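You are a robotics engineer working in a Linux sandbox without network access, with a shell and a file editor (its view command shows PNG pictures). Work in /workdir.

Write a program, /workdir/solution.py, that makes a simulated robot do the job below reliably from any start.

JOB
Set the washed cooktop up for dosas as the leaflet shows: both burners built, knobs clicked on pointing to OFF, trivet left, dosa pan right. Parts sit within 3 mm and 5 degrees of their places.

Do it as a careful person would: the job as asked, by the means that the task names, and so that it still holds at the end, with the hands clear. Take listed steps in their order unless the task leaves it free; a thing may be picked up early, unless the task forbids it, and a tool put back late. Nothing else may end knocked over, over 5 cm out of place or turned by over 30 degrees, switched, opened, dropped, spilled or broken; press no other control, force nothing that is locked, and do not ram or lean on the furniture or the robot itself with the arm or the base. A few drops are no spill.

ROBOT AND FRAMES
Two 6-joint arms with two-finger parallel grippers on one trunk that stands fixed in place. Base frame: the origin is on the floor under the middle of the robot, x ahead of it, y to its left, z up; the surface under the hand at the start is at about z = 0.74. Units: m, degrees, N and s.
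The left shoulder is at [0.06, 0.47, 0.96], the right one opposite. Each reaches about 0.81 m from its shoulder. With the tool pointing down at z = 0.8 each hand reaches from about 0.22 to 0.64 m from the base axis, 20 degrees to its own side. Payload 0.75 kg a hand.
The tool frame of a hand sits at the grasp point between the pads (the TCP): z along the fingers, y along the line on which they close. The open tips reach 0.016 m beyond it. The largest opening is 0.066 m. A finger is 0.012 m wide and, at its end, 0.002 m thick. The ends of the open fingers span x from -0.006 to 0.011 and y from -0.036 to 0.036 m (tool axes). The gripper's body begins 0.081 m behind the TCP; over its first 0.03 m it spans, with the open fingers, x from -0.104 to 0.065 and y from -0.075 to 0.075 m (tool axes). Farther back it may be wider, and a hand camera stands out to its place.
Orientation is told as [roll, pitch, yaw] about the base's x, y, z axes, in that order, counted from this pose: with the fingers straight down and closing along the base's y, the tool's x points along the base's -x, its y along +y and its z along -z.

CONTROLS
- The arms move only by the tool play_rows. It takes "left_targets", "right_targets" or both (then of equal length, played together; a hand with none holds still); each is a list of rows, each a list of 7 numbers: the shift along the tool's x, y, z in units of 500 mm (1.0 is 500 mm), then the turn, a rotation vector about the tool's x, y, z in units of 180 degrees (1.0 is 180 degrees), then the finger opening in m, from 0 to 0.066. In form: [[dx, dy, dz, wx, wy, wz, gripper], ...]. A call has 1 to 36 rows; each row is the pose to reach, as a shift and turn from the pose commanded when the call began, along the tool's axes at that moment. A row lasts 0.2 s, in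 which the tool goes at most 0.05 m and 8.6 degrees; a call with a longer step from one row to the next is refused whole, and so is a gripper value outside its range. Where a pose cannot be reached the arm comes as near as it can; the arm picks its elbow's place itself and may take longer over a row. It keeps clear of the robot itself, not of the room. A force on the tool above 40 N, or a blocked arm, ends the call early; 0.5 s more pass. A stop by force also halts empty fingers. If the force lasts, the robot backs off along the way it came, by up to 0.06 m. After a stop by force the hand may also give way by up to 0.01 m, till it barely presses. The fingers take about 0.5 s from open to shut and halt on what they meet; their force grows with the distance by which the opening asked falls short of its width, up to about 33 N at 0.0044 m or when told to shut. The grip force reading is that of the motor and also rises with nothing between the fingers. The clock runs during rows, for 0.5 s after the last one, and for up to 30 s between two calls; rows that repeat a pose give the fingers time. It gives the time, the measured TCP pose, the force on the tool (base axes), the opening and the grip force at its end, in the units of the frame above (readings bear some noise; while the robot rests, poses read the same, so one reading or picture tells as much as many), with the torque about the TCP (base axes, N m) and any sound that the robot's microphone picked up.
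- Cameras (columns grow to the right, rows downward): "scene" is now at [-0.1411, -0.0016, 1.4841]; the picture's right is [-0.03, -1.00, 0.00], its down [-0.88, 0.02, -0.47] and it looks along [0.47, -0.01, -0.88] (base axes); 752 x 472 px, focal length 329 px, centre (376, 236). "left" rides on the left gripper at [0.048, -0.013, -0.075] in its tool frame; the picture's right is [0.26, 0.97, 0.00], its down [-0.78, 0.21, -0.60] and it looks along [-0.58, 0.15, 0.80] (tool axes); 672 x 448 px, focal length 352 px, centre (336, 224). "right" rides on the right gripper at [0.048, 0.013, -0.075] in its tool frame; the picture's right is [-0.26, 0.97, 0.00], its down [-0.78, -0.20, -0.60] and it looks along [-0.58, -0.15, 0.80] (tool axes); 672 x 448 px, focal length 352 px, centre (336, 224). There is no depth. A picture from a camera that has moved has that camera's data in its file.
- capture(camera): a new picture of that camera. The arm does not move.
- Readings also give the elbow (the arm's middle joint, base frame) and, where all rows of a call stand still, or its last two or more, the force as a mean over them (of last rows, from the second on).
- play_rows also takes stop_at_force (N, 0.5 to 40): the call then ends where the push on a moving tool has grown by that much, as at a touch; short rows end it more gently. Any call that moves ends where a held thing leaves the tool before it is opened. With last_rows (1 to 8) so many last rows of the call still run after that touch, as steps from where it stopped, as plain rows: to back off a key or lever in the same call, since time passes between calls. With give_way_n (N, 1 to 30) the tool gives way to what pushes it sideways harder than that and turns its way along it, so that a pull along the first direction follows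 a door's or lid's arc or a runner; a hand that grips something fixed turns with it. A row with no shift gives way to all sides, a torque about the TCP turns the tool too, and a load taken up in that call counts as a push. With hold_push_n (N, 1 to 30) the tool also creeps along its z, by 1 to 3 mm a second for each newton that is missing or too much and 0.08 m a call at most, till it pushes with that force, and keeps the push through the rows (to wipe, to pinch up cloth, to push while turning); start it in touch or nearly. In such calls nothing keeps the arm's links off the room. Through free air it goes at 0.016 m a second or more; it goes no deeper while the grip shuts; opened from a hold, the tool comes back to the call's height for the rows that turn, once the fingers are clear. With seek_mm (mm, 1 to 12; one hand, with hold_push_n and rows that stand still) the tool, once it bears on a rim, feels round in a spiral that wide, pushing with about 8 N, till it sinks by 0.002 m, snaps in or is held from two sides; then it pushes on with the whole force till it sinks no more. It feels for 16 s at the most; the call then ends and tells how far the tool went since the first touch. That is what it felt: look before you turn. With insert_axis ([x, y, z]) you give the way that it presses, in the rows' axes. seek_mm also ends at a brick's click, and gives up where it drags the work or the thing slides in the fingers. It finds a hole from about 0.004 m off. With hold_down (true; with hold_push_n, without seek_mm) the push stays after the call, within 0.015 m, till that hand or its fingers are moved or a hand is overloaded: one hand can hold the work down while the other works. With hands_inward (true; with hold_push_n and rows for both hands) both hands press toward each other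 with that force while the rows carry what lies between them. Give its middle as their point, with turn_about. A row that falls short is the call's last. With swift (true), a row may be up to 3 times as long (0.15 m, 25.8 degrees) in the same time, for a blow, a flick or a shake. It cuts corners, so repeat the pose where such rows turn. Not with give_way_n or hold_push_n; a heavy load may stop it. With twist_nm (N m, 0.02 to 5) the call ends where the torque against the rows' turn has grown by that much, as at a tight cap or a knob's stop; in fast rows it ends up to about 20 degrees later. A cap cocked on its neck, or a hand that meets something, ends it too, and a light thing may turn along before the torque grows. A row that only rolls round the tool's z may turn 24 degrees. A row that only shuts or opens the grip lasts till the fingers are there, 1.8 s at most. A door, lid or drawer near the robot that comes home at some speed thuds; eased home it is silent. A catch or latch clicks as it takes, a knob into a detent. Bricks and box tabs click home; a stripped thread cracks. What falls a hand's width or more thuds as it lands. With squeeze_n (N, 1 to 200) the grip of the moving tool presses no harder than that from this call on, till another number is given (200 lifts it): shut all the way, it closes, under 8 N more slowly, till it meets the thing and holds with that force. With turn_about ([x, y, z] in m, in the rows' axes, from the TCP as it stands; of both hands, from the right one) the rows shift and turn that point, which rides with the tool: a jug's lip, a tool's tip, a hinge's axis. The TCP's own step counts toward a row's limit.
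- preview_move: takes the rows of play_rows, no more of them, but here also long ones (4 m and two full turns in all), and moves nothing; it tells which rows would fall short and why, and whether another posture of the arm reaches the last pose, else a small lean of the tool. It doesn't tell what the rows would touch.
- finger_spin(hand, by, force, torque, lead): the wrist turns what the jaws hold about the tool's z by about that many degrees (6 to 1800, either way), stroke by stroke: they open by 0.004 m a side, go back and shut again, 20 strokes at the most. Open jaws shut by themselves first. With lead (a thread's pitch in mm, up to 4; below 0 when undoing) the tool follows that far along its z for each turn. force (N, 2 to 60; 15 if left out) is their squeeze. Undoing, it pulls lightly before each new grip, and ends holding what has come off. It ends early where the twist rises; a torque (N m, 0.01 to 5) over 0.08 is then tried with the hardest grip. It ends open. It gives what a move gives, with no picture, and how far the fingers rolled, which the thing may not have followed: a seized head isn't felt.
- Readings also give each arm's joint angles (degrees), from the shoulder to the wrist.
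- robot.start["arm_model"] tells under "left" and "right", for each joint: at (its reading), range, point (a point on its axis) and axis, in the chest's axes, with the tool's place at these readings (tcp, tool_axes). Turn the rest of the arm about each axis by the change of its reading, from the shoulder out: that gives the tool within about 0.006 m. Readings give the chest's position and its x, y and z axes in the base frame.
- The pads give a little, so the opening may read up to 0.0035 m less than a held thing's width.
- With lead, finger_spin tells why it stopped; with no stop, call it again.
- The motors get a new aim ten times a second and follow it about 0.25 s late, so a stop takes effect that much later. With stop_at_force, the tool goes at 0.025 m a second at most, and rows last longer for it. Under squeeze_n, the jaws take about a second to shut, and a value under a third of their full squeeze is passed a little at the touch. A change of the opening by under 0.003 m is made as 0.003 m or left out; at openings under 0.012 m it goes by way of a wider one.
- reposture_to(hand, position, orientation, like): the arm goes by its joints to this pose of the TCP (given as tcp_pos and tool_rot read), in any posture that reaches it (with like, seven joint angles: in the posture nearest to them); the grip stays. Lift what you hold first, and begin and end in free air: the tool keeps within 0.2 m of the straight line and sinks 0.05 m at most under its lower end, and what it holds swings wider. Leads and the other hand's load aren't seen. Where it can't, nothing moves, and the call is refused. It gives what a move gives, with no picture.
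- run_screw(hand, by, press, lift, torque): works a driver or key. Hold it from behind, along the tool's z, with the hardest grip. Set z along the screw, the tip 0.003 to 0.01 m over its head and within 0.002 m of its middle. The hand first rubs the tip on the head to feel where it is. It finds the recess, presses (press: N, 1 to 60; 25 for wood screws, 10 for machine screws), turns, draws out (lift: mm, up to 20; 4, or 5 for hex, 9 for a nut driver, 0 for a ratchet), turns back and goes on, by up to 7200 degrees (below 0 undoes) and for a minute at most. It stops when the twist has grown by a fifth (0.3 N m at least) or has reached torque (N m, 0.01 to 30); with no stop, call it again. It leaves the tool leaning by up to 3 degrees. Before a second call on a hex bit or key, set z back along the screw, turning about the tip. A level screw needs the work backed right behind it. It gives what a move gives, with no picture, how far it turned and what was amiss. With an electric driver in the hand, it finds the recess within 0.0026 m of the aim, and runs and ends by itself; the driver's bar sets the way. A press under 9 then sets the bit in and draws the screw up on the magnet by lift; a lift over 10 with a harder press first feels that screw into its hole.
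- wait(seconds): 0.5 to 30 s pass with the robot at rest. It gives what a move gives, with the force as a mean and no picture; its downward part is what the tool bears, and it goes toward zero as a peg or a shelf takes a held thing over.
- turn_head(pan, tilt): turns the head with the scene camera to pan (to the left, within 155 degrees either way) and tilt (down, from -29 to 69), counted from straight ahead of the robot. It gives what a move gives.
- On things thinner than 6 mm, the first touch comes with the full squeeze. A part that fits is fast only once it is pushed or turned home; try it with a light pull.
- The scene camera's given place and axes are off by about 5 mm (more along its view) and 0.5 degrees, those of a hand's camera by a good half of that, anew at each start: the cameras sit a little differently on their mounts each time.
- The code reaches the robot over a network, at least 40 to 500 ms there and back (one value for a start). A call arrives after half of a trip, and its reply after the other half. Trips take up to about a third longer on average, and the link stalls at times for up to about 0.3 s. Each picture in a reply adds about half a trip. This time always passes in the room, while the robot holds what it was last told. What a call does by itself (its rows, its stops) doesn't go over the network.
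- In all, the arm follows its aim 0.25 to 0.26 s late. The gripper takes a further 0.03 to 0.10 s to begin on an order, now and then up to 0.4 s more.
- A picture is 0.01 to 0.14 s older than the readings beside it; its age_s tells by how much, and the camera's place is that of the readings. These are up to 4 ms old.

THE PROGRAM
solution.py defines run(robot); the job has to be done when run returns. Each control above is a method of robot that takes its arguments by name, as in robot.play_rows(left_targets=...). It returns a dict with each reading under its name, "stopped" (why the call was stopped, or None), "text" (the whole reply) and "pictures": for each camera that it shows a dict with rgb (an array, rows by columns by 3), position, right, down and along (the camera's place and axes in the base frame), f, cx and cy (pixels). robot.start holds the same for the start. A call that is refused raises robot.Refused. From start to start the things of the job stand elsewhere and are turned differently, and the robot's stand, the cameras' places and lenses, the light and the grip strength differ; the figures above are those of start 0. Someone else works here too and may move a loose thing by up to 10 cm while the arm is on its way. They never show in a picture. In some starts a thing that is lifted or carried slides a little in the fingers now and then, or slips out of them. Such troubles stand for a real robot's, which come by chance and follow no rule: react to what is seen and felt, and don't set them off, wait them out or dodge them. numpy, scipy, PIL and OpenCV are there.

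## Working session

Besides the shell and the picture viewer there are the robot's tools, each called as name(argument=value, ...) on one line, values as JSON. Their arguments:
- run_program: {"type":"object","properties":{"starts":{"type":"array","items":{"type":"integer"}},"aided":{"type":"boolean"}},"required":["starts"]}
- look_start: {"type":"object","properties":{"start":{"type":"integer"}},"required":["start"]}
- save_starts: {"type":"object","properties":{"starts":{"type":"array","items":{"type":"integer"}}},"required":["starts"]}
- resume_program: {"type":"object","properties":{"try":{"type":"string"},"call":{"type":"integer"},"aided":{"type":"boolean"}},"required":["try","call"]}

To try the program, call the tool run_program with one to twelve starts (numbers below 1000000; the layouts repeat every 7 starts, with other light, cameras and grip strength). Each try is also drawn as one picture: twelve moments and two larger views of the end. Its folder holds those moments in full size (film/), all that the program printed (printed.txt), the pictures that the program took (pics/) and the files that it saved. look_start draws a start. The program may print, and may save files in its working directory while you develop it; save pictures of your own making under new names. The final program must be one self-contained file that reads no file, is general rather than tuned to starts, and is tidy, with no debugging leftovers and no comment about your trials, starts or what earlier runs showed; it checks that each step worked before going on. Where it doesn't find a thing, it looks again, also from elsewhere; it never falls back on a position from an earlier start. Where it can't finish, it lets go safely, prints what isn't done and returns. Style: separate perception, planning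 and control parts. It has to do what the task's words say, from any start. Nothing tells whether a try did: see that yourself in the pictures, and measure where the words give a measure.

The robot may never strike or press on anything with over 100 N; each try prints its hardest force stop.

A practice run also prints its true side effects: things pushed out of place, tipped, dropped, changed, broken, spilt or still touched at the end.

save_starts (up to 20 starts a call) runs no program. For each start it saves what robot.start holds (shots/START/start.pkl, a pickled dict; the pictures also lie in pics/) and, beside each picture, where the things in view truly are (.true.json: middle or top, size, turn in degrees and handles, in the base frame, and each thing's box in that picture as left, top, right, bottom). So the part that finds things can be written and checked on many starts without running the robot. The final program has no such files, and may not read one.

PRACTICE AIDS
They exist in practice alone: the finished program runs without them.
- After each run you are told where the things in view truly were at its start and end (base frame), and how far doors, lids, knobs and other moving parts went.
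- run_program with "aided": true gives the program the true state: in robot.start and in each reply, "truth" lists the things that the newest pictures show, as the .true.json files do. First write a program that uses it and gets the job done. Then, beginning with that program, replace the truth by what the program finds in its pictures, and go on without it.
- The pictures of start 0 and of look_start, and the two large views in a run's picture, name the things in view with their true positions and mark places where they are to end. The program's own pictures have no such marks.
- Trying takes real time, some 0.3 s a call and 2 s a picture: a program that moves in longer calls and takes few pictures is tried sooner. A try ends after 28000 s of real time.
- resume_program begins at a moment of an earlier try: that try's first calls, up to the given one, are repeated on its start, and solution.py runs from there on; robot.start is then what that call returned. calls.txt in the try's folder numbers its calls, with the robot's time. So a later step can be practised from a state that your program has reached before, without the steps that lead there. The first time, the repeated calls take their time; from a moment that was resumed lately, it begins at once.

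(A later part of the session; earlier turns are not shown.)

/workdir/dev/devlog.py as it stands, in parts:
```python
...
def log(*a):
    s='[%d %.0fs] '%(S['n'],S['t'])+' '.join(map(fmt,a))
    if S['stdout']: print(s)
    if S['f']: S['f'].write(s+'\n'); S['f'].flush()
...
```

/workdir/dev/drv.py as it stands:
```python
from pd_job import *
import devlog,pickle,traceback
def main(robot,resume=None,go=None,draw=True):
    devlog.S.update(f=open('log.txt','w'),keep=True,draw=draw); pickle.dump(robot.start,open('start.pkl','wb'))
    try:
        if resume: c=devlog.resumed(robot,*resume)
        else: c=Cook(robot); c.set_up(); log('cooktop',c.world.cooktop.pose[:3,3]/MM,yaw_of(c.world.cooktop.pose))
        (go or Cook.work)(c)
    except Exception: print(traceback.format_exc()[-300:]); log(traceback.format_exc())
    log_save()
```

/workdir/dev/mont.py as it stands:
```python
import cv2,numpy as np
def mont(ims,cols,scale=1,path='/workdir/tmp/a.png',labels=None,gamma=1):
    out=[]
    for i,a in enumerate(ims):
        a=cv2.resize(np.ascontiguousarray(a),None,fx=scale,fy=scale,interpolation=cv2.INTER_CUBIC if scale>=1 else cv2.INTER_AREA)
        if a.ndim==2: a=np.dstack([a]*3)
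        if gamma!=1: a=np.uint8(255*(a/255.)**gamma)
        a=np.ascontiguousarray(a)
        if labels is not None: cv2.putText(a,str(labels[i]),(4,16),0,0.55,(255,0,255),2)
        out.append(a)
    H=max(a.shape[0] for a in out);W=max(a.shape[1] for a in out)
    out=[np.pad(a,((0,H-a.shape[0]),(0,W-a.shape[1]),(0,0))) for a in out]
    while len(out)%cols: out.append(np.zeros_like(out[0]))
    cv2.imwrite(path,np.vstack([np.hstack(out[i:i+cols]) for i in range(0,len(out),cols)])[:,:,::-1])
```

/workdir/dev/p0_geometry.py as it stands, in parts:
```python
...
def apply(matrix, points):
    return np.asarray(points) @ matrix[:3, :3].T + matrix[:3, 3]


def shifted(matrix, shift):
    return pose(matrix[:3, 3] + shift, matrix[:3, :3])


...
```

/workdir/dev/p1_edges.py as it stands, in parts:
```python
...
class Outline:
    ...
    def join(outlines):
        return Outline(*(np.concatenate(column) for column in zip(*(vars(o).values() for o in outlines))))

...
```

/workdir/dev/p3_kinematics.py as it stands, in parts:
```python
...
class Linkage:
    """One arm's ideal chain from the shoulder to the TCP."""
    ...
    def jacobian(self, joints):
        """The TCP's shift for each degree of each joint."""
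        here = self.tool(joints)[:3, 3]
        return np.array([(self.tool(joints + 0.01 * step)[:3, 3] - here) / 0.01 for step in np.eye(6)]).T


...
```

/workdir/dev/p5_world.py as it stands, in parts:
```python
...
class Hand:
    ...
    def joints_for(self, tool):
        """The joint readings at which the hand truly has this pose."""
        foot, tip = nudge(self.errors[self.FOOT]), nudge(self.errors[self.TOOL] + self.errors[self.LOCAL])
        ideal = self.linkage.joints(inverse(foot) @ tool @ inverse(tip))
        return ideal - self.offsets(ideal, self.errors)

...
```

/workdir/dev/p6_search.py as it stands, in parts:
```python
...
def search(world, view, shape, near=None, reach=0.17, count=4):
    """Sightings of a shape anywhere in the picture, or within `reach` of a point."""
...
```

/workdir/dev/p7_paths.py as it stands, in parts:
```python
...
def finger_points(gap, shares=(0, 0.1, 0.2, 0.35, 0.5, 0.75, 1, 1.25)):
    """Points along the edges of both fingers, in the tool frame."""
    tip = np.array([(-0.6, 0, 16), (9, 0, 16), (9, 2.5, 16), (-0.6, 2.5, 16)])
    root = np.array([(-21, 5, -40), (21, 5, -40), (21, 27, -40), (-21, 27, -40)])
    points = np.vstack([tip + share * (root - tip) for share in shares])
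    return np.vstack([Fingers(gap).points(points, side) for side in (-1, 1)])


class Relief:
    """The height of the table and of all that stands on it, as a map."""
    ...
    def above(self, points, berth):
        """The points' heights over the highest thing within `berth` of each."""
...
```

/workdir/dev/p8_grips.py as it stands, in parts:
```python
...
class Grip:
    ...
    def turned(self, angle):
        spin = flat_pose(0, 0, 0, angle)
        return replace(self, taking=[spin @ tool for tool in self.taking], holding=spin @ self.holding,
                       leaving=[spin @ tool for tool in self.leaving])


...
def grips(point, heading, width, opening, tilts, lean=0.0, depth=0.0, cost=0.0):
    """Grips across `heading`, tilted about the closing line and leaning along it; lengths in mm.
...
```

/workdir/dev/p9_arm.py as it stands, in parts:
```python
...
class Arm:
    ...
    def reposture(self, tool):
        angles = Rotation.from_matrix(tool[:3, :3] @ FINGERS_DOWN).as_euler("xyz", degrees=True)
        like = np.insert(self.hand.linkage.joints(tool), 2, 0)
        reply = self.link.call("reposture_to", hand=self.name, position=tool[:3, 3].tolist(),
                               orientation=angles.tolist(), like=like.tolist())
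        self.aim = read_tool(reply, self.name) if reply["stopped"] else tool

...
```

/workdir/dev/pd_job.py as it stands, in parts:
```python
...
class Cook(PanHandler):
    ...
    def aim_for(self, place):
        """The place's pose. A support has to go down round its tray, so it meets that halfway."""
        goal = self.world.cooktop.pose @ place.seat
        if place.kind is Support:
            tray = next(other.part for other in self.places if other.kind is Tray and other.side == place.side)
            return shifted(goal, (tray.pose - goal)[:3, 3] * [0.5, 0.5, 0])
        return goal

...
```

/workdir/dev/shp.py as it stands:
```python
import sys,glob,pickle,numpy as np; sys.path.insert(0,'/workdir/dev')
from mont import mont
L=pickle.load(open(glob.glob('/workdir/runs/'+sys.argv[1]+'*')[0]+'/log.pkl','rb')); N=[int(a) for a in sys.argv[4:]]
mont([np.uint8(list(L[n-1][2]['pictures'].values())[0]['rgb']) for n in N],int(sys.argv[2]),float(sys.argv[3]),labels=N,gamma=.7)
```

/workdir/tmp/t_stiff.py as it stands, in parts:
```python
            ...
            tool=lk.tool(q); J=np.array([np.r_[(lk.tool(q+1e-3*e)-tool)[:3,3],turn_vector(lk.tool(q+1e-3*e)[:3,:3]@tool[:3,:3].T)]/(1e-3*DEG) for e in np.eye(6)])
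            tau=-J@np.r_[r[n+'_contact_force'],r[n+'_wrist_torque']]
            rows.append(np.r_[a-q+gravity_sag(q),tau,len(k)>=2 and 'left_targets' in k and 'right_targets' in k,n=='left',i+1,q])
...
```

```bash
cd /workdir; awk '/^\[414 /{p=1} /^\[431 /{p=0} p' runs/059_start6/log.txt | grep -v "fit .* cooktop\|fit .*cup\|fit .*crown" | cut -c1-165 | sed -n '4,50p' | grep -v "short" ; python3 dev/shp.py 059_start4 3 0.7 228 230 232; cp tmp/a.png tmp/b.png; python3 dev/shp.py 059_start6 3 0.7 423 425 427; python3 -c "
import cv2,numpy as np
cv2.imwrite('tmp/a.png',np.vstack([cv2.imread('tmp/b.png'),cv2.imread('tmp/a.png')]))"
```

```text
[414 1042s] CHECKPOINT 414
[414 1042s] ===== left trivet right  tilt 8 8 w 17 cost 8.8 goal [-148.   -0.   -0.] -120
[417 1054s]   fit right trivet  OK sup 0.473 len 574 sur 1.33 [1.02 0.27 0.05 0.11 0.16 0.12] sd [0.17 0.08 0.32 0.29 0.26 0.15]
[419 1057s]   fit right trivet  OK sup 0.526 len 582 sur 1.27 [ 0.16  0.31  0.42  0.1  -0.23 -0.08] sd [0.17 0.06 0.16 0.21 0.19 0.11]
[419 1057s]   settle [-0.58 -1.03 -0.09  0.13 -0.    0.07]
[419 1057s] TRUTH before Trivet [ 244. -286.  745.] z [740. 749.] yaw -89 tilt 0 | est-true [-0.52  1.29  1.36] dyaw 0.16 lean 0.187
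[420 1061s] at grip [ 1.08  1.06  1.83 -0.02 -0.1  -0.26] dz -1.96
[421 1062s] gap 16.4 26.8
[421 1062s] aside [ 5.  0. 12.]
[423 1066s]   fit right trivet held OK sup 0.621 len 316 sur 3.61 [ 1.13 -2.31  9.64 -9.88  0.02  0.33] sd [0.19 0.11 0.13 0.33 0.26 0.15]
[423 1066s] gap 16.4 in hand [ 0.13 -1.24 11.65 -9.98 -0.06  0.04] [-1.2, -1.2, -1.1]
[423 1066s] INHAND lifted true [ 2.4  42.8  11.38] est [ 2.25 43.16  1.22]
[423 1066s] TRUTH lifted Trivet [ 247. -287.  785.] z [780. 790.] yaw -89 tilt 0 | est-true [-0.88  0.04 11.45] dyaw 0.175 lean 9.88
[425 1073s]   fit right trivet held OK sup 0.539 len 275 sur 1.05 [ 2.47 -1.03  6.88 -5.91  0.06  0.16] sd [0.22 0.14 0.26 0.37 0.33 0.24]
[425 1073s] WIDER trivet 0.468
[425 1073s] INHAND wider true [ 1.07 43.87 12.13] est [ 3.73 42.52 -5.89]
[425 1073s] TRUTH wider Trivet [439. -49. 861.] z [847. 875.] yaw -120 tilt 10 | est-true [-4.67 -2.38 18.77] dyaw 0.246 lean 5.73
[425 1073s] gap 16.4 in hand [  2.58  -1.06  18.58 -15.89   0.02   0.19] [-0.3, 0.9, -0.3]
[427 1077s]   fit right trivet held OK sup 0.562 len 244 sur 0.851 [-0.06 -1.29  5.72 -4.86 -0.64 -0.34] sd [0.2  0.14 0.33 0.45 0.33 0.24]
[427 1077s] WIDER trivet 0.345
[427 1077s] INHAND wider true [-0.94 42.74  3.74] est [  2.83  41.83 -11.56]
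[427 1077s] TRUTH wider Trivet [443. -47. 846.] z [835. 856.] yaw -120 tilt 6 | est-true [-6.24 -2.23 15.65] dyaw -0.708 lean 4.88
[427 1077s] INHAND hover true [-0.94 42.74  3.74] est [  2.83  41.83 -11.56]
[427 1077s] TRUTH hover Trivet [443. -47. 846.] z [835. 856.] yaw -120 tilt 6 | est-true [-6.24 -2.23 15.65] dyaw -0.708 lean 4.88
[428 1081s]   settle [ 2.1   1.89  8.9   0.4  -0.95  0.47]
[429 1083s]   settle [ 2.54  2.37  8.9   0.49 -1.    0.37]
[430 1086s] SETBACK in put the hand is blocked 16.6
[434 1092s]   fit right trivet held OK sup 0.518 len 251 sur 1.26 [-0.65 -0.89  4.48 -4.64 -0.43 -0.35] sd [0.21 0.17 0.41 0.47 0.26 0.24]
[434 1092s] gap 16.6 in hand [  1.83   0.03  28.94 -25.4   -1.17  -0.35] [-3.1, -3.3, -2.3]
[436 1096s]   fit right trivet held OK sup 0.406 len 255 sur 1.44 [-0.39 -0.19  0.28 -0.37  0.12  0.19] sd [0.24 0.22 0.51 0.49 0.26 0.23]
[436 1096s] INHAND hover true [-0.94 40.48 -5.8 ] est [  1.13  40.75 -16.03]
[436 1096s] TRUTH hover Trivet [443. -48. 843.] z [835. 850.] yaw -119 tilt 3 | est-true [-6.23  0.32 10.04] dyaw -0.442 lean 0.0889
[437 1099s]   settle [ 1.49  2.67 10.47  0.58 -0.84  0.23]
[438 1102s]   settle [ 1.59  2.99 10.39  0.62 -0.96  0.51]
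```

View /workdir/tmp/a.png

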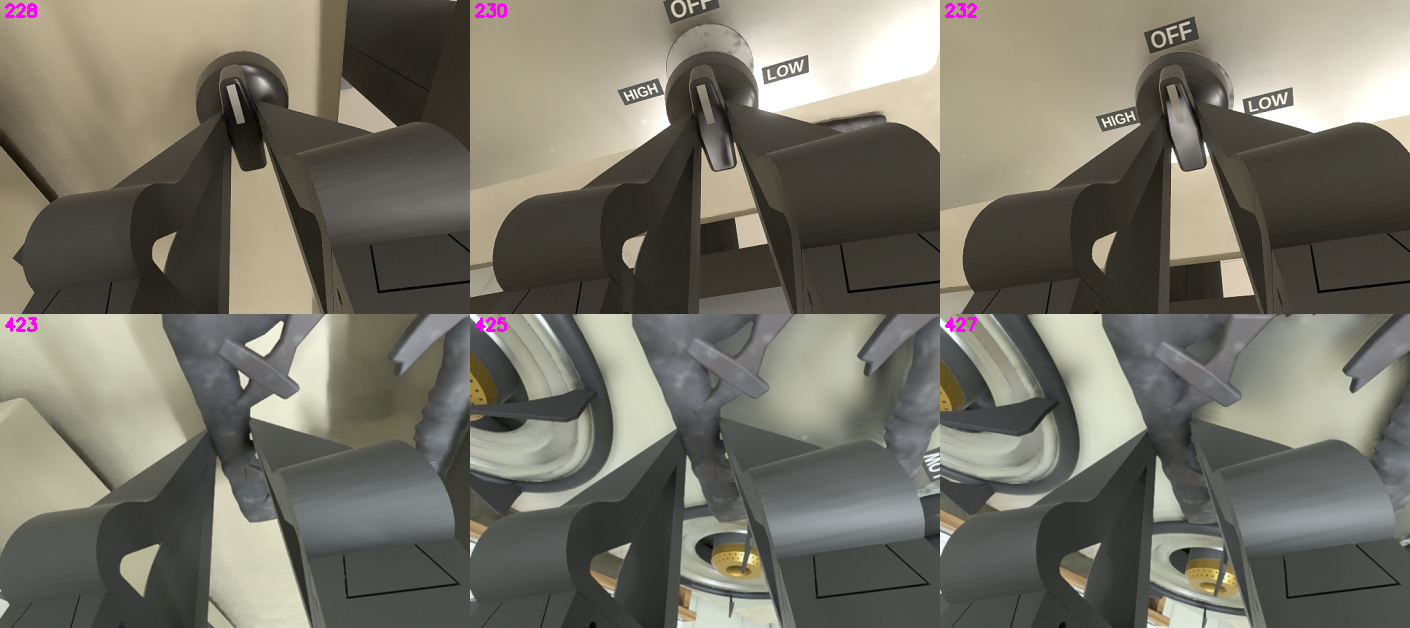

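```bash
cd /workdir; cat > tmp/inhand.py <<'E'
import sys,re,glob,numpy as np
np.set_printoptions(suppress=True,precision=1,linewidth=200)
vec=lambda s:np.array([float(x) for x in s.split()])
rows={}
for pat in sys.argv[2:]:
  for d in sorted(glob.glob('/workdir/runs/'+pat+'*')):
    L=open(d+'/log.txt').read().split('\n'); ih=None
    for i,l in enumerate(L):
        m=re.search(r'in hand \[([^\]]*)\]',l)
        if m: ih=vec(m[1])
        m=re.search(r'INHAND (lifted|hover) true \[([^\]]*)\] est \[([^\]]*)\]',l)
        if m and 'moved in hand' not in L[i-1]:
            t=L[i+1]; kind=t.split()[4]
            rows.setdefault(kind,[]).append('%s %s %-6s err %s  tilt %s lean %s dyaw %s'%(d[-10:],l[1:4],m[1],vec(m[3])-vec(m[2]),re.search(r'tilt (\S+)',t)[1],re.search(r'lean (\S+)',t)[1],re.search(r'dyaw (\S+)',t)[1])+(' ih %s'%ih if m[1]=='lifted' else ''))
for k in sys.argv[1].split(','): print(k); print('\n'.join(rows[k]))
E
python3 tmp/inhand.py Trivet 048 059 | cut -c1-150
```

```text
Trivet
048_start2 369 lifted err [-1.4 -0.6 -1.1]  tilt 0 lean 1.11 dyaw -0.947 ih [ 0.  -0.9  1.7  0.9 -0.3 -0.3]
048_start2 373 hover  err [ 1.1 -0.3 -1.7]  tilt 1 lean 0.175 dyaw -1.53
048_start2 388 lifted err [ 1.5 -0.6 -2.9]  tilt 1 lean 4.31 dyaw -1.44 ih [ 0.9 -1.9  3.3  3.5 -2.  -1.4]
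048_start2 392 hover  err [-0.4 -0.9 -3.8]  tilt 3 lean 0.387 dyaw -2.13
048_start2 412 lifted err [ 0.  -1.3  0.4]  tilt 0 lean 1.18 dyaw -1.05 ih [ 0.2 -0.3 -0.3  0.8  0.4  0.2]
048_start2 416 hover  err [ 0.4 -2.1  0.5]  tilt 1 lean 0.305 dyaw -0.134
048_start2 437 lifted err [-0.7 -1.5 -0.1]  tilt 0 lean 1.77 dyaw -0.514 ih [ 0.3 -0.2  1.1  1.2  0.3 -0.2]
048_start2 441 hover  err [-0.2 -1.4 -0.7]  tilt 1 lean 0.0868 dyaw -1.19
048_start2 459 lifted err [-0.7 -2.1 -0.9]  tilt 1 lean 1.96 dyaw -1.25 ih [ 0.3 -0.6  1.   1.3  0.5 -0.4]
048_start2 463 hover  err [-1.1 -2.5 -0.3]  tilt 3 lean 0.108 dyaw -0.405
048_start2 483 lifted err [-0.5 -1.1 -0.5]  tilt 0 lean 1.19 dyaw -0.464 ih [ 0.3  0.7 -2.1  1.2  0.5 -0.3]
048_start2 487 hover  err [-0.2 -1.4 -0.2]  tilt 1 lean 0.137 dyaw -1.17
059_start0 322 lifted err [-0.4  0.9 -1.5]  tilt 0 lean 0.78 dyaw -0.206 ih [-0.6 -1.3  1.2 -0.1  0.6 -0.4]
059_start0 326 hover  err [ 0.4 -0.1 -1.7]  tilt 0 lean 0.617 dyaw -0.0394
059_start0 346 lifted err [-0.  -1.4 -0.8]  tilt 0 lean 1.22 dyaw -0.263 ih [ 0.3 -1.3  0.4  0.3  0.5 -0.2]
059_start0 350 hover  err [-0.7 -0.8 -2.3]  tilt 1 lean 0.362 dyaw 0.121
059_start5 371 lifted err [ 0.8  1.1 -0.3]  tilt 0 lean 1.99 dyaw -0.576 ih [-0.1  0.3  0.5 -2.2  0.1 -0.4]
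059_start5 375 hover  err [ 4.   0.  -1.1]  tilt 1 lean 0.195 dyaw -1.1
059_start5 392 lifted err [1.7 1.  0.1]  tilt 0 lean 1.03 dyaw -0.277 ih [ 0.2  2.4 -0.   0.6  0.4 -0.5]
059_start5 396 hover  err [ 1.7  2.  -1. ]  tilt 0 lean 0.123 dyaw -0.0829
059_start6 423 lifted err [ -0.1   0.4 -10.2]  tilt 0 lean 9.88 dyaw 0.175 ih [  0.1  -1.2  11.7 -10.   -0.1   0. ]
059_start6 427 hover  err [  3.8  -0.9 -15.3]  tilt 6 lean 4.88 dyaw -0.708
059_start6 436 hover  err [  2.1   0.3 -10.2]  tilt 3 lean 0.0889 dyaw -0.442
059_start6 445 hover  err [  2.7  -0.3 -10.5]  tilt 4 lean 0.155 dyaw -0.844
059_start6 477 lifted err [-0.4 -2.5  0.4]  tilt 0 lean 0.942 dyaw -0.519 ih [ 0.2 -2.8 -2.3  0.2  0.1 -0.2]
059_start6 481 hover  err [ 0.1 -1.6 -0.5]  tilt 2 lean 0.389 dyaw -1.3
```

```bash
cd /workdir; sed -n 66,175p dev/p4_shapes.py
```

```text
class Part:
    """A loose part. A search tries it at `scan_turns`; `least_support` of its outline has to show."""
    period, roughness, scan_turns, least_support = 0, 0.0, (0,), 0.45

    @cached_property
    def height(self):
        return max(hull[:, 2].max() for hull in self.hulls)

    @cached_property
    def skin(self):
        return np.unique(np.vstack(self.hulls).round(5), axis=0)

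    @cached_property
    def radius(self):
        return np.hypot(*self.skin[:, :2].T).max()


class Cup(Part):
    name = "burner cup"
    BODY = Lathe([(0, 0), (15, 0), (15, 30.2), (28.7, 45.1), (28.7, 64.7), (10.9, 64.7), (10.9, 69.8), (9.5, 72.2),
                  (0, 72.2)], rims=(1, 3, 4, 5, 6))
    BORE = circle(0.0078, 0.0722, 1)
    hulls = [drum((15, 0), (15, 30)), drum((15, 30), (29, 45), (29, 65)), drum((11, 65), (11, 72.5))]

    def outline(self, eye):
        return Outline.join([self.BODY.outline(eye, 0), self.BORE])


class Crown(Part):
    name, roughness = "burner crown", 0.6 * MM
    BODY = Lathe([(14, 0), (29, 0), (29, 8.2), (23.3, 15.8), (13.6, 15.8)], rims=range(5))
    hulls = [drum((29, 0), (29, 8.1), (23.2, 15.8))]

    def outline(self, eye):
        edges = self.BODY.outline(eye, -1, YELLOW, inner_weight=0.25)
        outer = edges[edges.channel == YELLOW]
        return Outline.join([edges, Outline.of(outer.points, outer.tangent, outer.out, 0)])


class Knob(Part):
    """Its pointer shows along x."""
    name, period, scan_turns = "knob", 360, range(0, 360, 30)
    SKIRT = Lathe([(0, 0), (21.5, 0), (20, 13.8), (8, 18.8), (0, 18.8)], rims=(1, 2))
    FIN = np.array([(20, -3.1), (20, 3.1), (0, 5.7), (-19.4, 5.2), (-19.4, -5.2), (0, -5.7)]) * MM
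    TOP = 0.0323
    POINTER = rectangle(0.0037, 0.019, -0.0016, 0.0016, TOP, -1, weight=1.5, trim=0.3 * MM)
    hulls = [drum((22.4, 0), (21, 15)), np.vstack([np.c_[FIN, np.full(6, 0.015)], np.c_[FIN, np.full(6, TOP)]])]

    def outline(self, eye):
        skirt = self.SKIRT.outline(eye, 1, inner_weight=0)
        crossing = skirt.points + (eye - skirt.points) * (0.022 - skirt.points[:, 2:]) / (eye[2] - skirt.points[:, 2:])
        behind_fin = (np.abs(crossing[:, :2]) < (0.028, 0.011)).all(1)
        fin = Outline.join(prism(self.FIN, 0.015, self.TOP, eye, 1))
        clear = ~self.SKIRT.pierced(fin.points, fin.points - eye) & (fin.points[:, 2] > 0.017)
        return Outline.join([skirt[~behind_fin & (skirt.weight > 0)], fin[clear], self.POINTER])


class Tray(Part):
    name, roughness, least_support = "drip tray", 0.8 * MM, 0.3
    HOLE, LIP_TOP = 0.048, 0.0015
    RIM, LIP = circle(0.0878, 0.0105, 0, step=1.5 * MM), circle(0.049, 0.0015, 0, step=1.5 * MM)
    hulls = hoop((46.5, 0), (46.5, 4), (89.5, 9), (86, 14))

    def outline(self, eye):
        edges = Outline.join([silhouette(self.RIM, 0.0017, 0.0017, eye, 1),
                              silhouette(self.LIP, 0.0024, 0.0024, eye, -1)])
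        return Outline.join([edges, tinted(edges, 0, 0.5)])


class Support(Part):
    name, period = "pan support", 90
    RING = circle(0.096, 0.0026, 1, step=2 * MM)
    PRONG = np.array([(44, 27.5), (66, 22.5), (84, 11.7), (89, 8), (98, 8), (98, 27.5), (96, 30.8), (45.7, 30.8)]) * MM
    PRONG_FRAMES = [pose(rotation=rot_z(angle) @ rot_x(90)) for angle in (0, 90, 180, 270)]
    hulls = hoop((90.4, 0), (90.4, 7), (102, 7), (102, 0)) + [
        apply(frame, [(r * MM, z * MM, side * MM) for r, z in ((44, 27), (44, 30.8), (98, 30.8), (98, 7), (89, 7))
                      for side in (-1, 1)]) for frame in PRONG_FRAMES]

    def outline(self, eye):
        lines = [silhouette(self.RING, 0.0056, 0.0038, eye, side) for side in (-1, 1)]
        for frame in self.PRONG_FRAMES:
            edges = Outline.join(prism(self.PRONG, -1.1 * MM, 1.1 * MM, apply(inverse(frame), eye), 1)).moved(frame)
            lines.append(edges[edges.points[:, 2] > 0.0125])
        return Outline.join(lines)


class Trivet(Part):
    """Its crossed prongs lie toward +y."""
    name, period, roughness, scan_turns, least_support = "trivet", 360, 1.0 * MM, range(0, 180, 9), 0.3
    OUTSIDE = Outline.join([chain(np.c_[side, (4.3, 4.3)] * MM, 1) for side in (
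        ((48.4, -47), (48.4, 47)), ((52, 43), (-52, 43)), ((-48.4, 47), (-48.4, -47)), ((-52, -43), (52, -43)))])
    INSIDE = Outline.join([chain(np.c_[side, (4.3, 4.3)] * MM, 1) for side in (
        ((47, -21), (47, 6)), ((14, 42.4), (-15, 42.4)), ((-48.4, 8), (-48.4, -20)), ((-27, -42.7), (26, -42.7)))])
    PRONGS = Outline.join([chain(np.c_[corners, np.full(len(corners), 7)] * MM, 1, trim=0.3 * MM) for corners in (
        ((-29.8, -31.1), (-19.7, -21.9), (-23.4, -16.2), (-38.2, -24.3)),
        ((38.4, -25.6), (22.4, -15.1), (15.5, -17.9), (28.5, -30.9)),
        ((-37.5, 10.5), (-34.2, 15.7), (-21, 22.3), (-17.9, 32.5)),
        ((16.9, 32.9), (19.7, 25.2), (18.2, 20.1), (20.8, 15.1), (26.1, 18.8), (34.4, 14), (38.9, 8.2)))])
    hulls = [block(xs, ys, (0, 9)) * MM for side in (-1, 1) for xs, ys in (
        ((39 * side, 57.5 * side), (-52, 0, 52)), ((-57.5, 0, 57.5), (34 * side, 52 * side)),
        ((17 * side, 40 * side), (15, 35)), ((17 * side, 40 * side), (-15, -35)))]

    def outline(self, eye):
        edges = Outline.join([silhouette(self.OUTSIDE, 0.0085, 0.0043, eye, 1),
                              silhouette(self.INSIDE, 0.0085, 0.0043, eye, -1), self.PRONGS])
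        return Outline.join([edges, tinted(edges, 1)])
```

```bash
cd /workdir; cat > tmp/slips.py <<'E'
import sys,re,glob,numpy as np
np.set_printoptions(suppress=True,precision=1,linewidth=200)
vec=lambda s:np.array([float(x) for x in s.split()])
for pat in sys.argv[1:]:
  for d in sorted(glob.glob('/workdir/runs/'+pat+'*')):
    L=open(d+'/log.txt').read().split('\n'); first=None
    for i,l in enumerate(L):
        m=re.search(r'INHAND (lifted|hover) true \[([^\]]*)\] est \[([^\]]*)\]',l)
        if m and m[1]=='lifted': first=(vec(m[2]),vec(m[3]))
        elif m and first:
            dt,de=vec(m[2])-first[0],vec(m[3])-first[1]
            if max(np.abs(dt).max(),np.abs(de).max())>2.5: print(d[-10:],l[1:4],L[i+1].split()[4],'true moved',dt,'est moved',de)
E
python3 tmp/slips.py 042 048 059; grep -l "left the tool\|thud" runs/0[3-5]*/log.txt
```

```text
042_start1 91  Tray true moved [-1.4  2.7 -0.1] est moved [-0.2 -0.1 -0.1]
042_start1 180 Tray true moved [-2.6 -1.2 -1.7] est moved [-0.3 -0.  -0. ]
042_start1 318 Knob true moved [-6.5  0.6  3.1] est moved [-3.3 -0.8  2.6]
042_start1 326 Knob true moved [-6.1  0.8  2.1] est moved [-3.1 -0.8  2.1]
048_start2 149 Tray true moved [-0.   2.8 -0.9] est moved [0.1 0.2 0.1]
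048_start2 288 Support true moved [ 0.8 -3.1  0.9] est moved [-0.3 -0.1  0.8]
048_start3 129 Tray true moved [ 1.4  2.9 -0.9] est moved [-0.2  0.3  0.4]
048_start3 164 Crown true moved [ 2.6 -2.  -2.5] est moved [0.1 0.1 0.3]
059_start0 286 Support true moved [-1.6 -0.3  2.6] est moved [ 0.1 -0.1 -0.1]
059_start4 135 Tray true moved [-1.9 -2.6 -0.3] est moved [ 0.1 -0.1 -0.3]
059_start4 158 Crown true moved [ 3.2  0.2 -0.3] est moved [ 0.4 -0.  -0.8]
059_start4 202 Knob true moved [-1.1 -2.8 -1.4] est moved [-0.1  0.   0.2]
059_start5 170 Crown true moved [ 3.5  1.1 -0.6] est moved [0.1 0.3 0.5]
059_start5 264 Knob true moved [1.  2.8 1. ] est moved [ 0.2 -0.   0.1]
059_start5 316 Support true moved [-1.9 -3.3  0.1] est moved [ 0.1 -0.  -0.1]
059_start6 203 Crown true moved [ 2.8 -0.3 -0.1] est moved [ 0.1  0.  -0. ]
059_start6 427 Trivet true moved [-3.3 -0.1 -7.6] est moved [  0.6  -1.3 -12.8]
059_start6 436 Trivet true moved [ -3.3  -2.3 -17.2] est moved [ -1.1  -2.4 -17.2]
059_start6 445 Trivet true moved [ -4.1  -2.7 -19.1] est moved [ -1.3  -3.3 -19.5]
runs/035_start1/log.txt
runs/046_start1/log.txt
runs/048_start3/log.txt
runs/050_start2/log.txt
runs/051_start2/log.txt
```

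```bash
cd /workdir; python3 - <<'E'
import sys; sys.path.insert(0,'/workdir/dev')
from drv import *
R=np.load('tmp/stiff.npy'); cuts=np.r_[0,np.flatnonzero(np.diff(R[:,14])<0)+1,len(R)]
S=R[cuts[1]:cuts[2]]
for r in S[(S[:,14]>=439)&(S[:,14]<=460)]:
    n=int(r[14]); left=r[13]>0
    load={439:6.5,440:6,441:2,442:0,444:-3}.get(n,(8.9 if left else 6.1) if n>=456 else None)
    if load is None: continue
    lk=Linkage(1 if left else -1,(0,0,0)); q=r[15:21]
    print(n,'LR'[1-int(left)],'q',q.round(),'tau',(lk.jacobian(q).T@(load*UP)/DEG).round(1),'aim-q',r[:6].round(1))
E
```

```text
439 R q [-53.  11. 136.  83.  48. -67.] tau [ 0.  -2.2 -1.5  0.5  0.7  0. ] aim-q [-0.6 -0.5 -0.1  0.2  0.5 -0.3]
440 R q [-22. -27. 143.  22.  22.  12.] tau [ 0.  -1.9 -2.4  0.2 -0.7  0. ] aim-q [-0.2 -0.9 -0.2  0.8 -0.6 -0.6]
441 R q [ -2.  -7. 118. -26.  67.  83.] tau [ 0.  -0.6 -0.6 -0.2 -0.   0. ] aim-q [-0.4 -0.4  0.  -0.7  0.2 -0.4]
442 R q [-44.  40.  77.  18.  88.  25.] tau [0. 0. 0. 0. 0. 0.] aim-q [-0.6 -0.4  0.4 -0.3 -0.   0.2]
444 R q [ 12.   5. 137.  45.  43.  54.] tau [ 0.   0.9  0.6 -0.2 -0.1  0. ] aim-q [1.2 0.7 0.3 0.  1.  0.6]
456 L q [ 49.  43.  67.  72.  74. -86.] tau [ 0.  -5.  -2.8  1.5  0.4  0. ] aim-q [ 0.8 -1.1 -0.8  2.7  0.2 -0.5]
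456 R q [ 11.   5. 137.  48.  43.  52.] tau [ 0.  -1.8 -1.3  0.4  0.3  0. ] aim-q [ 0.3 -0.5 -0.2  1.   0.6  0.6]
457 L q [ 53.  27.  61.  63.  71. -71.] tau [ 0.  -5.  -3.3  1.5 -0.3  0. ] aim-q [ 1.3 -1.  -0.8  1.6 -0.3 -0.6]
457 R q [ 12. -21. 128.  35.  57.  69.] tau [ 0.  -1.8 -2.2  0.6 -0.2  0. ] aim-q [ 0.3 -0.3 -0.1  1.2 -0.5  0.7]
460 L q [ 54.  55.  40.   5.  37. -83.] tau [ 0.  -6.5 -4.   0.1 -1.3  0. ] aim-q [ 0.4 -1.3 -0.9 -0.3 -0.9 -0.8]
460 R q [ -1.  41.  98. 128.  62. -63.] tau [ 0.  -3.6 -2.1  0.6  1.   0. ] aim-q [ 0.1 -0.9 -0.5  0.9  1.1  0.5]
```

```bash
cd /workdir/dev; cat > e8.py <<'E'
from drv import *
def go(c):
    for arm in c.arms:
        for d in (0,2*MM):
            a=arm.tool; t0=c.link.readings['time_s']
            arm.reposture(shifted(arm.aim,d*UP))
            log('repost',arm.name,c.link.readings['time_s']-t0,(arm.tool-a)[:3,3]/MM,c.link.readings[arm.name+'_contact_force'],arm.gap/MM)
    print(c.link.readings['text'][-400:])
E
cat > ../solution.py <<'E'
import sys; sys.path.insert(0,'/workdir/dev')
from e8 import *
def run(robot): main(robot,('059_start5',462),go)
E
cat > ../tmp/t_lean.py <<'E'
import sys; sys.path.insert(0,'/workdir/dev')
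from drv import *
import glob
for run,ck in (('059_start0',440),('059_start5',445),('059_start6',639),('048_start2',498)):
    _,c=pickle.load(open(glob.glob('/workdir/runs/'+run+'*')[0]+'/state_%d.pkl'%ck,'rb')); w=c.world; goal=c.aim_for(c.places[-1]); pan=[p for p in w.parts if type(p.shape) is Pan][0]
    rel=Relief(w,[pan]); h=w.hands['left']
    for az,lean,tilt in ((205,47,0),(205,57,0),(205,57,12),(205,57,-12),(205,62,0),(208,57,12),(208,57,-12)):
        g=grips((112,0,14.5),90,4.7,24,(tilt,),lean=lean,depth=11)[0].turned(az); T=goal@g.holding
        print(run[-1],az,lean,tilt,h.joints_for(T).round(),'body %.0f %.0f'%(rel.above(apply(T,BODY),0.002).min()/MM,rel.above(apply(T,BODY),0.012).min()/MM),'fing %.0f'%(rel.above(apply(T,finger_points(.024)),0).min()/MM))
E
python3 ../tmp/t_lean.py | awk 'NR<=14 || NR>21'
```

```text
0 205 47 0 [ 56.  62.  33. -19.  43. -67.] body 50 50 fing 28
0 205 57 0 [ 57.  56.  50. -39.  25. -47.] body 30 30 fing 28
0 205 57 12 [ 52.  54.  54.   7.  17. -93.] body 23 23 fing 28
0 205 57 -12 [ 61.  62.  39. -52.  41. -36.] body 24 22 fing 28
0 205 62 0 [ 57.  55.  55. -61.  20. -25.] body 21 21 fing 29
0 208 57 12 [ 54.  55.  53.  -9.  17. -75.] body 23 23 fing 28
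0 208 57 -12 [ 62.  66.  32. -51.  46. -36.] body 25 22 fing 28
5 205 47 0 [ 56.  58.  41. -18.  37. -64.] body 50 50 fing 24
5 205 57 0 [ 56.  54.  55. -41.  21. -41.] body 31 31 fing 19
5 205 57 12 [ 52.  52.  59.   9.  11. -91.] body 23 23 fing 28
5 205 57 -12 [ 60.  59.  44. -52.  37. -31.] body 24 22 fing 20
5 205 62 0 [ 57.  53.  59. -65.  16. -17.] body 21 21 fing 20
5 208 57 12 [ 54.  53.  58. -10.  12. -70.] body 23 23 fing 28
5 208 57 -12 [ 62.  62.  39. -51.  42. -31.] body 25 24 fing 28
2 205 47 0 [ 50.  57.  43. -15.  35. -75.] body 50 50 fing 28
2 205 57 0 [ 51.  53.  57. -34.  17. -56.] body 30 30 fing 28
2 205 57 12 [  46.   52.   58.   29.   15. -120.] body 22 22 fing 28
2 205 57 -12 [ 55.  57.  50. -55.  31. -34.] body 25 22 fing 28
2 205 62 0 [ 51.  52.  61. -64.  11. -26.] body 20 20 fing 28
2 208 57 12 [  48.   52.   58.   14.   13. -102.] body 22 22 fing 28
2 208 57 -12 [ 56.  59.  46. -56.  36. -33.] body 25 23 fing 28
```

resume_program(try="059_start5", call=462, aided=true)

```text
start 5: the program ran to its end; ended at 1174 s after 4 calls; force stops 0; side effects: hob pan is still touched; picture: runs/060_start5/film.png
truly, at the start (base frame, m): burner cup middle [0.348, 0.085, 0.776], turned -108.0 degrees; washed drip tray middle [0.288, 0.23, 0.747], turned -90.0 degrees; brass burner crown middle [0.341, -0.128, 0.748], turned -126.0 degrees; washed pan support middle [0.613, 0.321, 0.755], turned -93.0 degrees; burner cup middle [0.327, -0.003, 0.776], turned -108.0 degrees; washed drip tray middle [0.299, -0.509, 0.747], turned -105.0 degrees; brass burner crown middle [0.226, -0.068, 0.748], turned -88.0 degrees; washed pan support middle [0.345, 0.455, 0.755], turned -40.0 degrees; washed trivet middle [0.281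, -0.291, 0.745], turned -87.0 degrees; washed dosa pan middle [0.624, -0.47, 0.753], turned -6.0 degrees; cooktop knob middle [0.219, 0.051, 0.756], turned -21.0 degrees; cooktop knob middle [0.247, -0.145, 0.756], turned 176.0 degrees
truly, at the end (base frame, m): burner cup middle [0.585, 0.085, 0.8], turned -147.0 degrees; washed drip tray middle [0.584, 0.085, 0.83], turned -60.0 degrees; washed pan support middle [0.584, -0.186, 0.85], turned -45.0 degrees; burner cup middle [0.585, -0.185, 0.8], turned -58.0 degrees; washed drip tray middle [0.585, -0.184, 0.83], turned 63.0 degrees; washed pan support middle [0.585, 0.084, 0.85], turned 135.0 degrees; washed trivet middle [0.584, 0.085, 0.866], turned -90.0 degrees; washed dosa pan middle [0.569, -0.197, 0.913], turned -59.0 degrees; cooktop knob middle [0.419, 0.085, 0.853], turned -88.0 degrees; cooktop knob middle [0.419, -0.185, 0.853], turned -91.0 degrees; leaflet middle [0.849, -0.05, 0.993], turned -90.0 degrees
[89.9, -4.4, -46.8]
right_contact_force: [5.6, -0.4, -10.1]
right_wrist_torque: [-0.28, -0.29, -0.06]
right_finger_gap: 0.0041
right_gripper_force: 33.1
right_joint angles: [-1.0, 40.8, 0.0, 97.7, 127.5, 61.6, -62.7]
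right_elbow: [0.3009, -0.474, 1.1481]
chest position: [0.0001, -0.0, 0.9601]
chest axes: [[1.0, 0.0, -0.0003], [0.0, 1.0, 0.0001], [0.0003, -0.0001, 1.0]]
head pan, tilt: [-0.1, 51.9]
```

```bash
cd /workdir; cat runs/060*/log.txt | cut -c1-150
```

```text
[463 1171s] repost left 1.3 [ 0.1  0.  -0. ] [9.7, -12.9, -6.9] 4.1
[464 1172s] repost left 0.9 [0. 0. 0.] [5.0, -4.6, -8.2] 4.1
[465 1173s] repost right 0.8 [0. 0. 0.] [0.1, -0.2, -6.2] 4.1
[466 1174s] repost right 0.8 [ 0.  -0.   0.1] [5.6, -0.4, -10.1] 4.1
```

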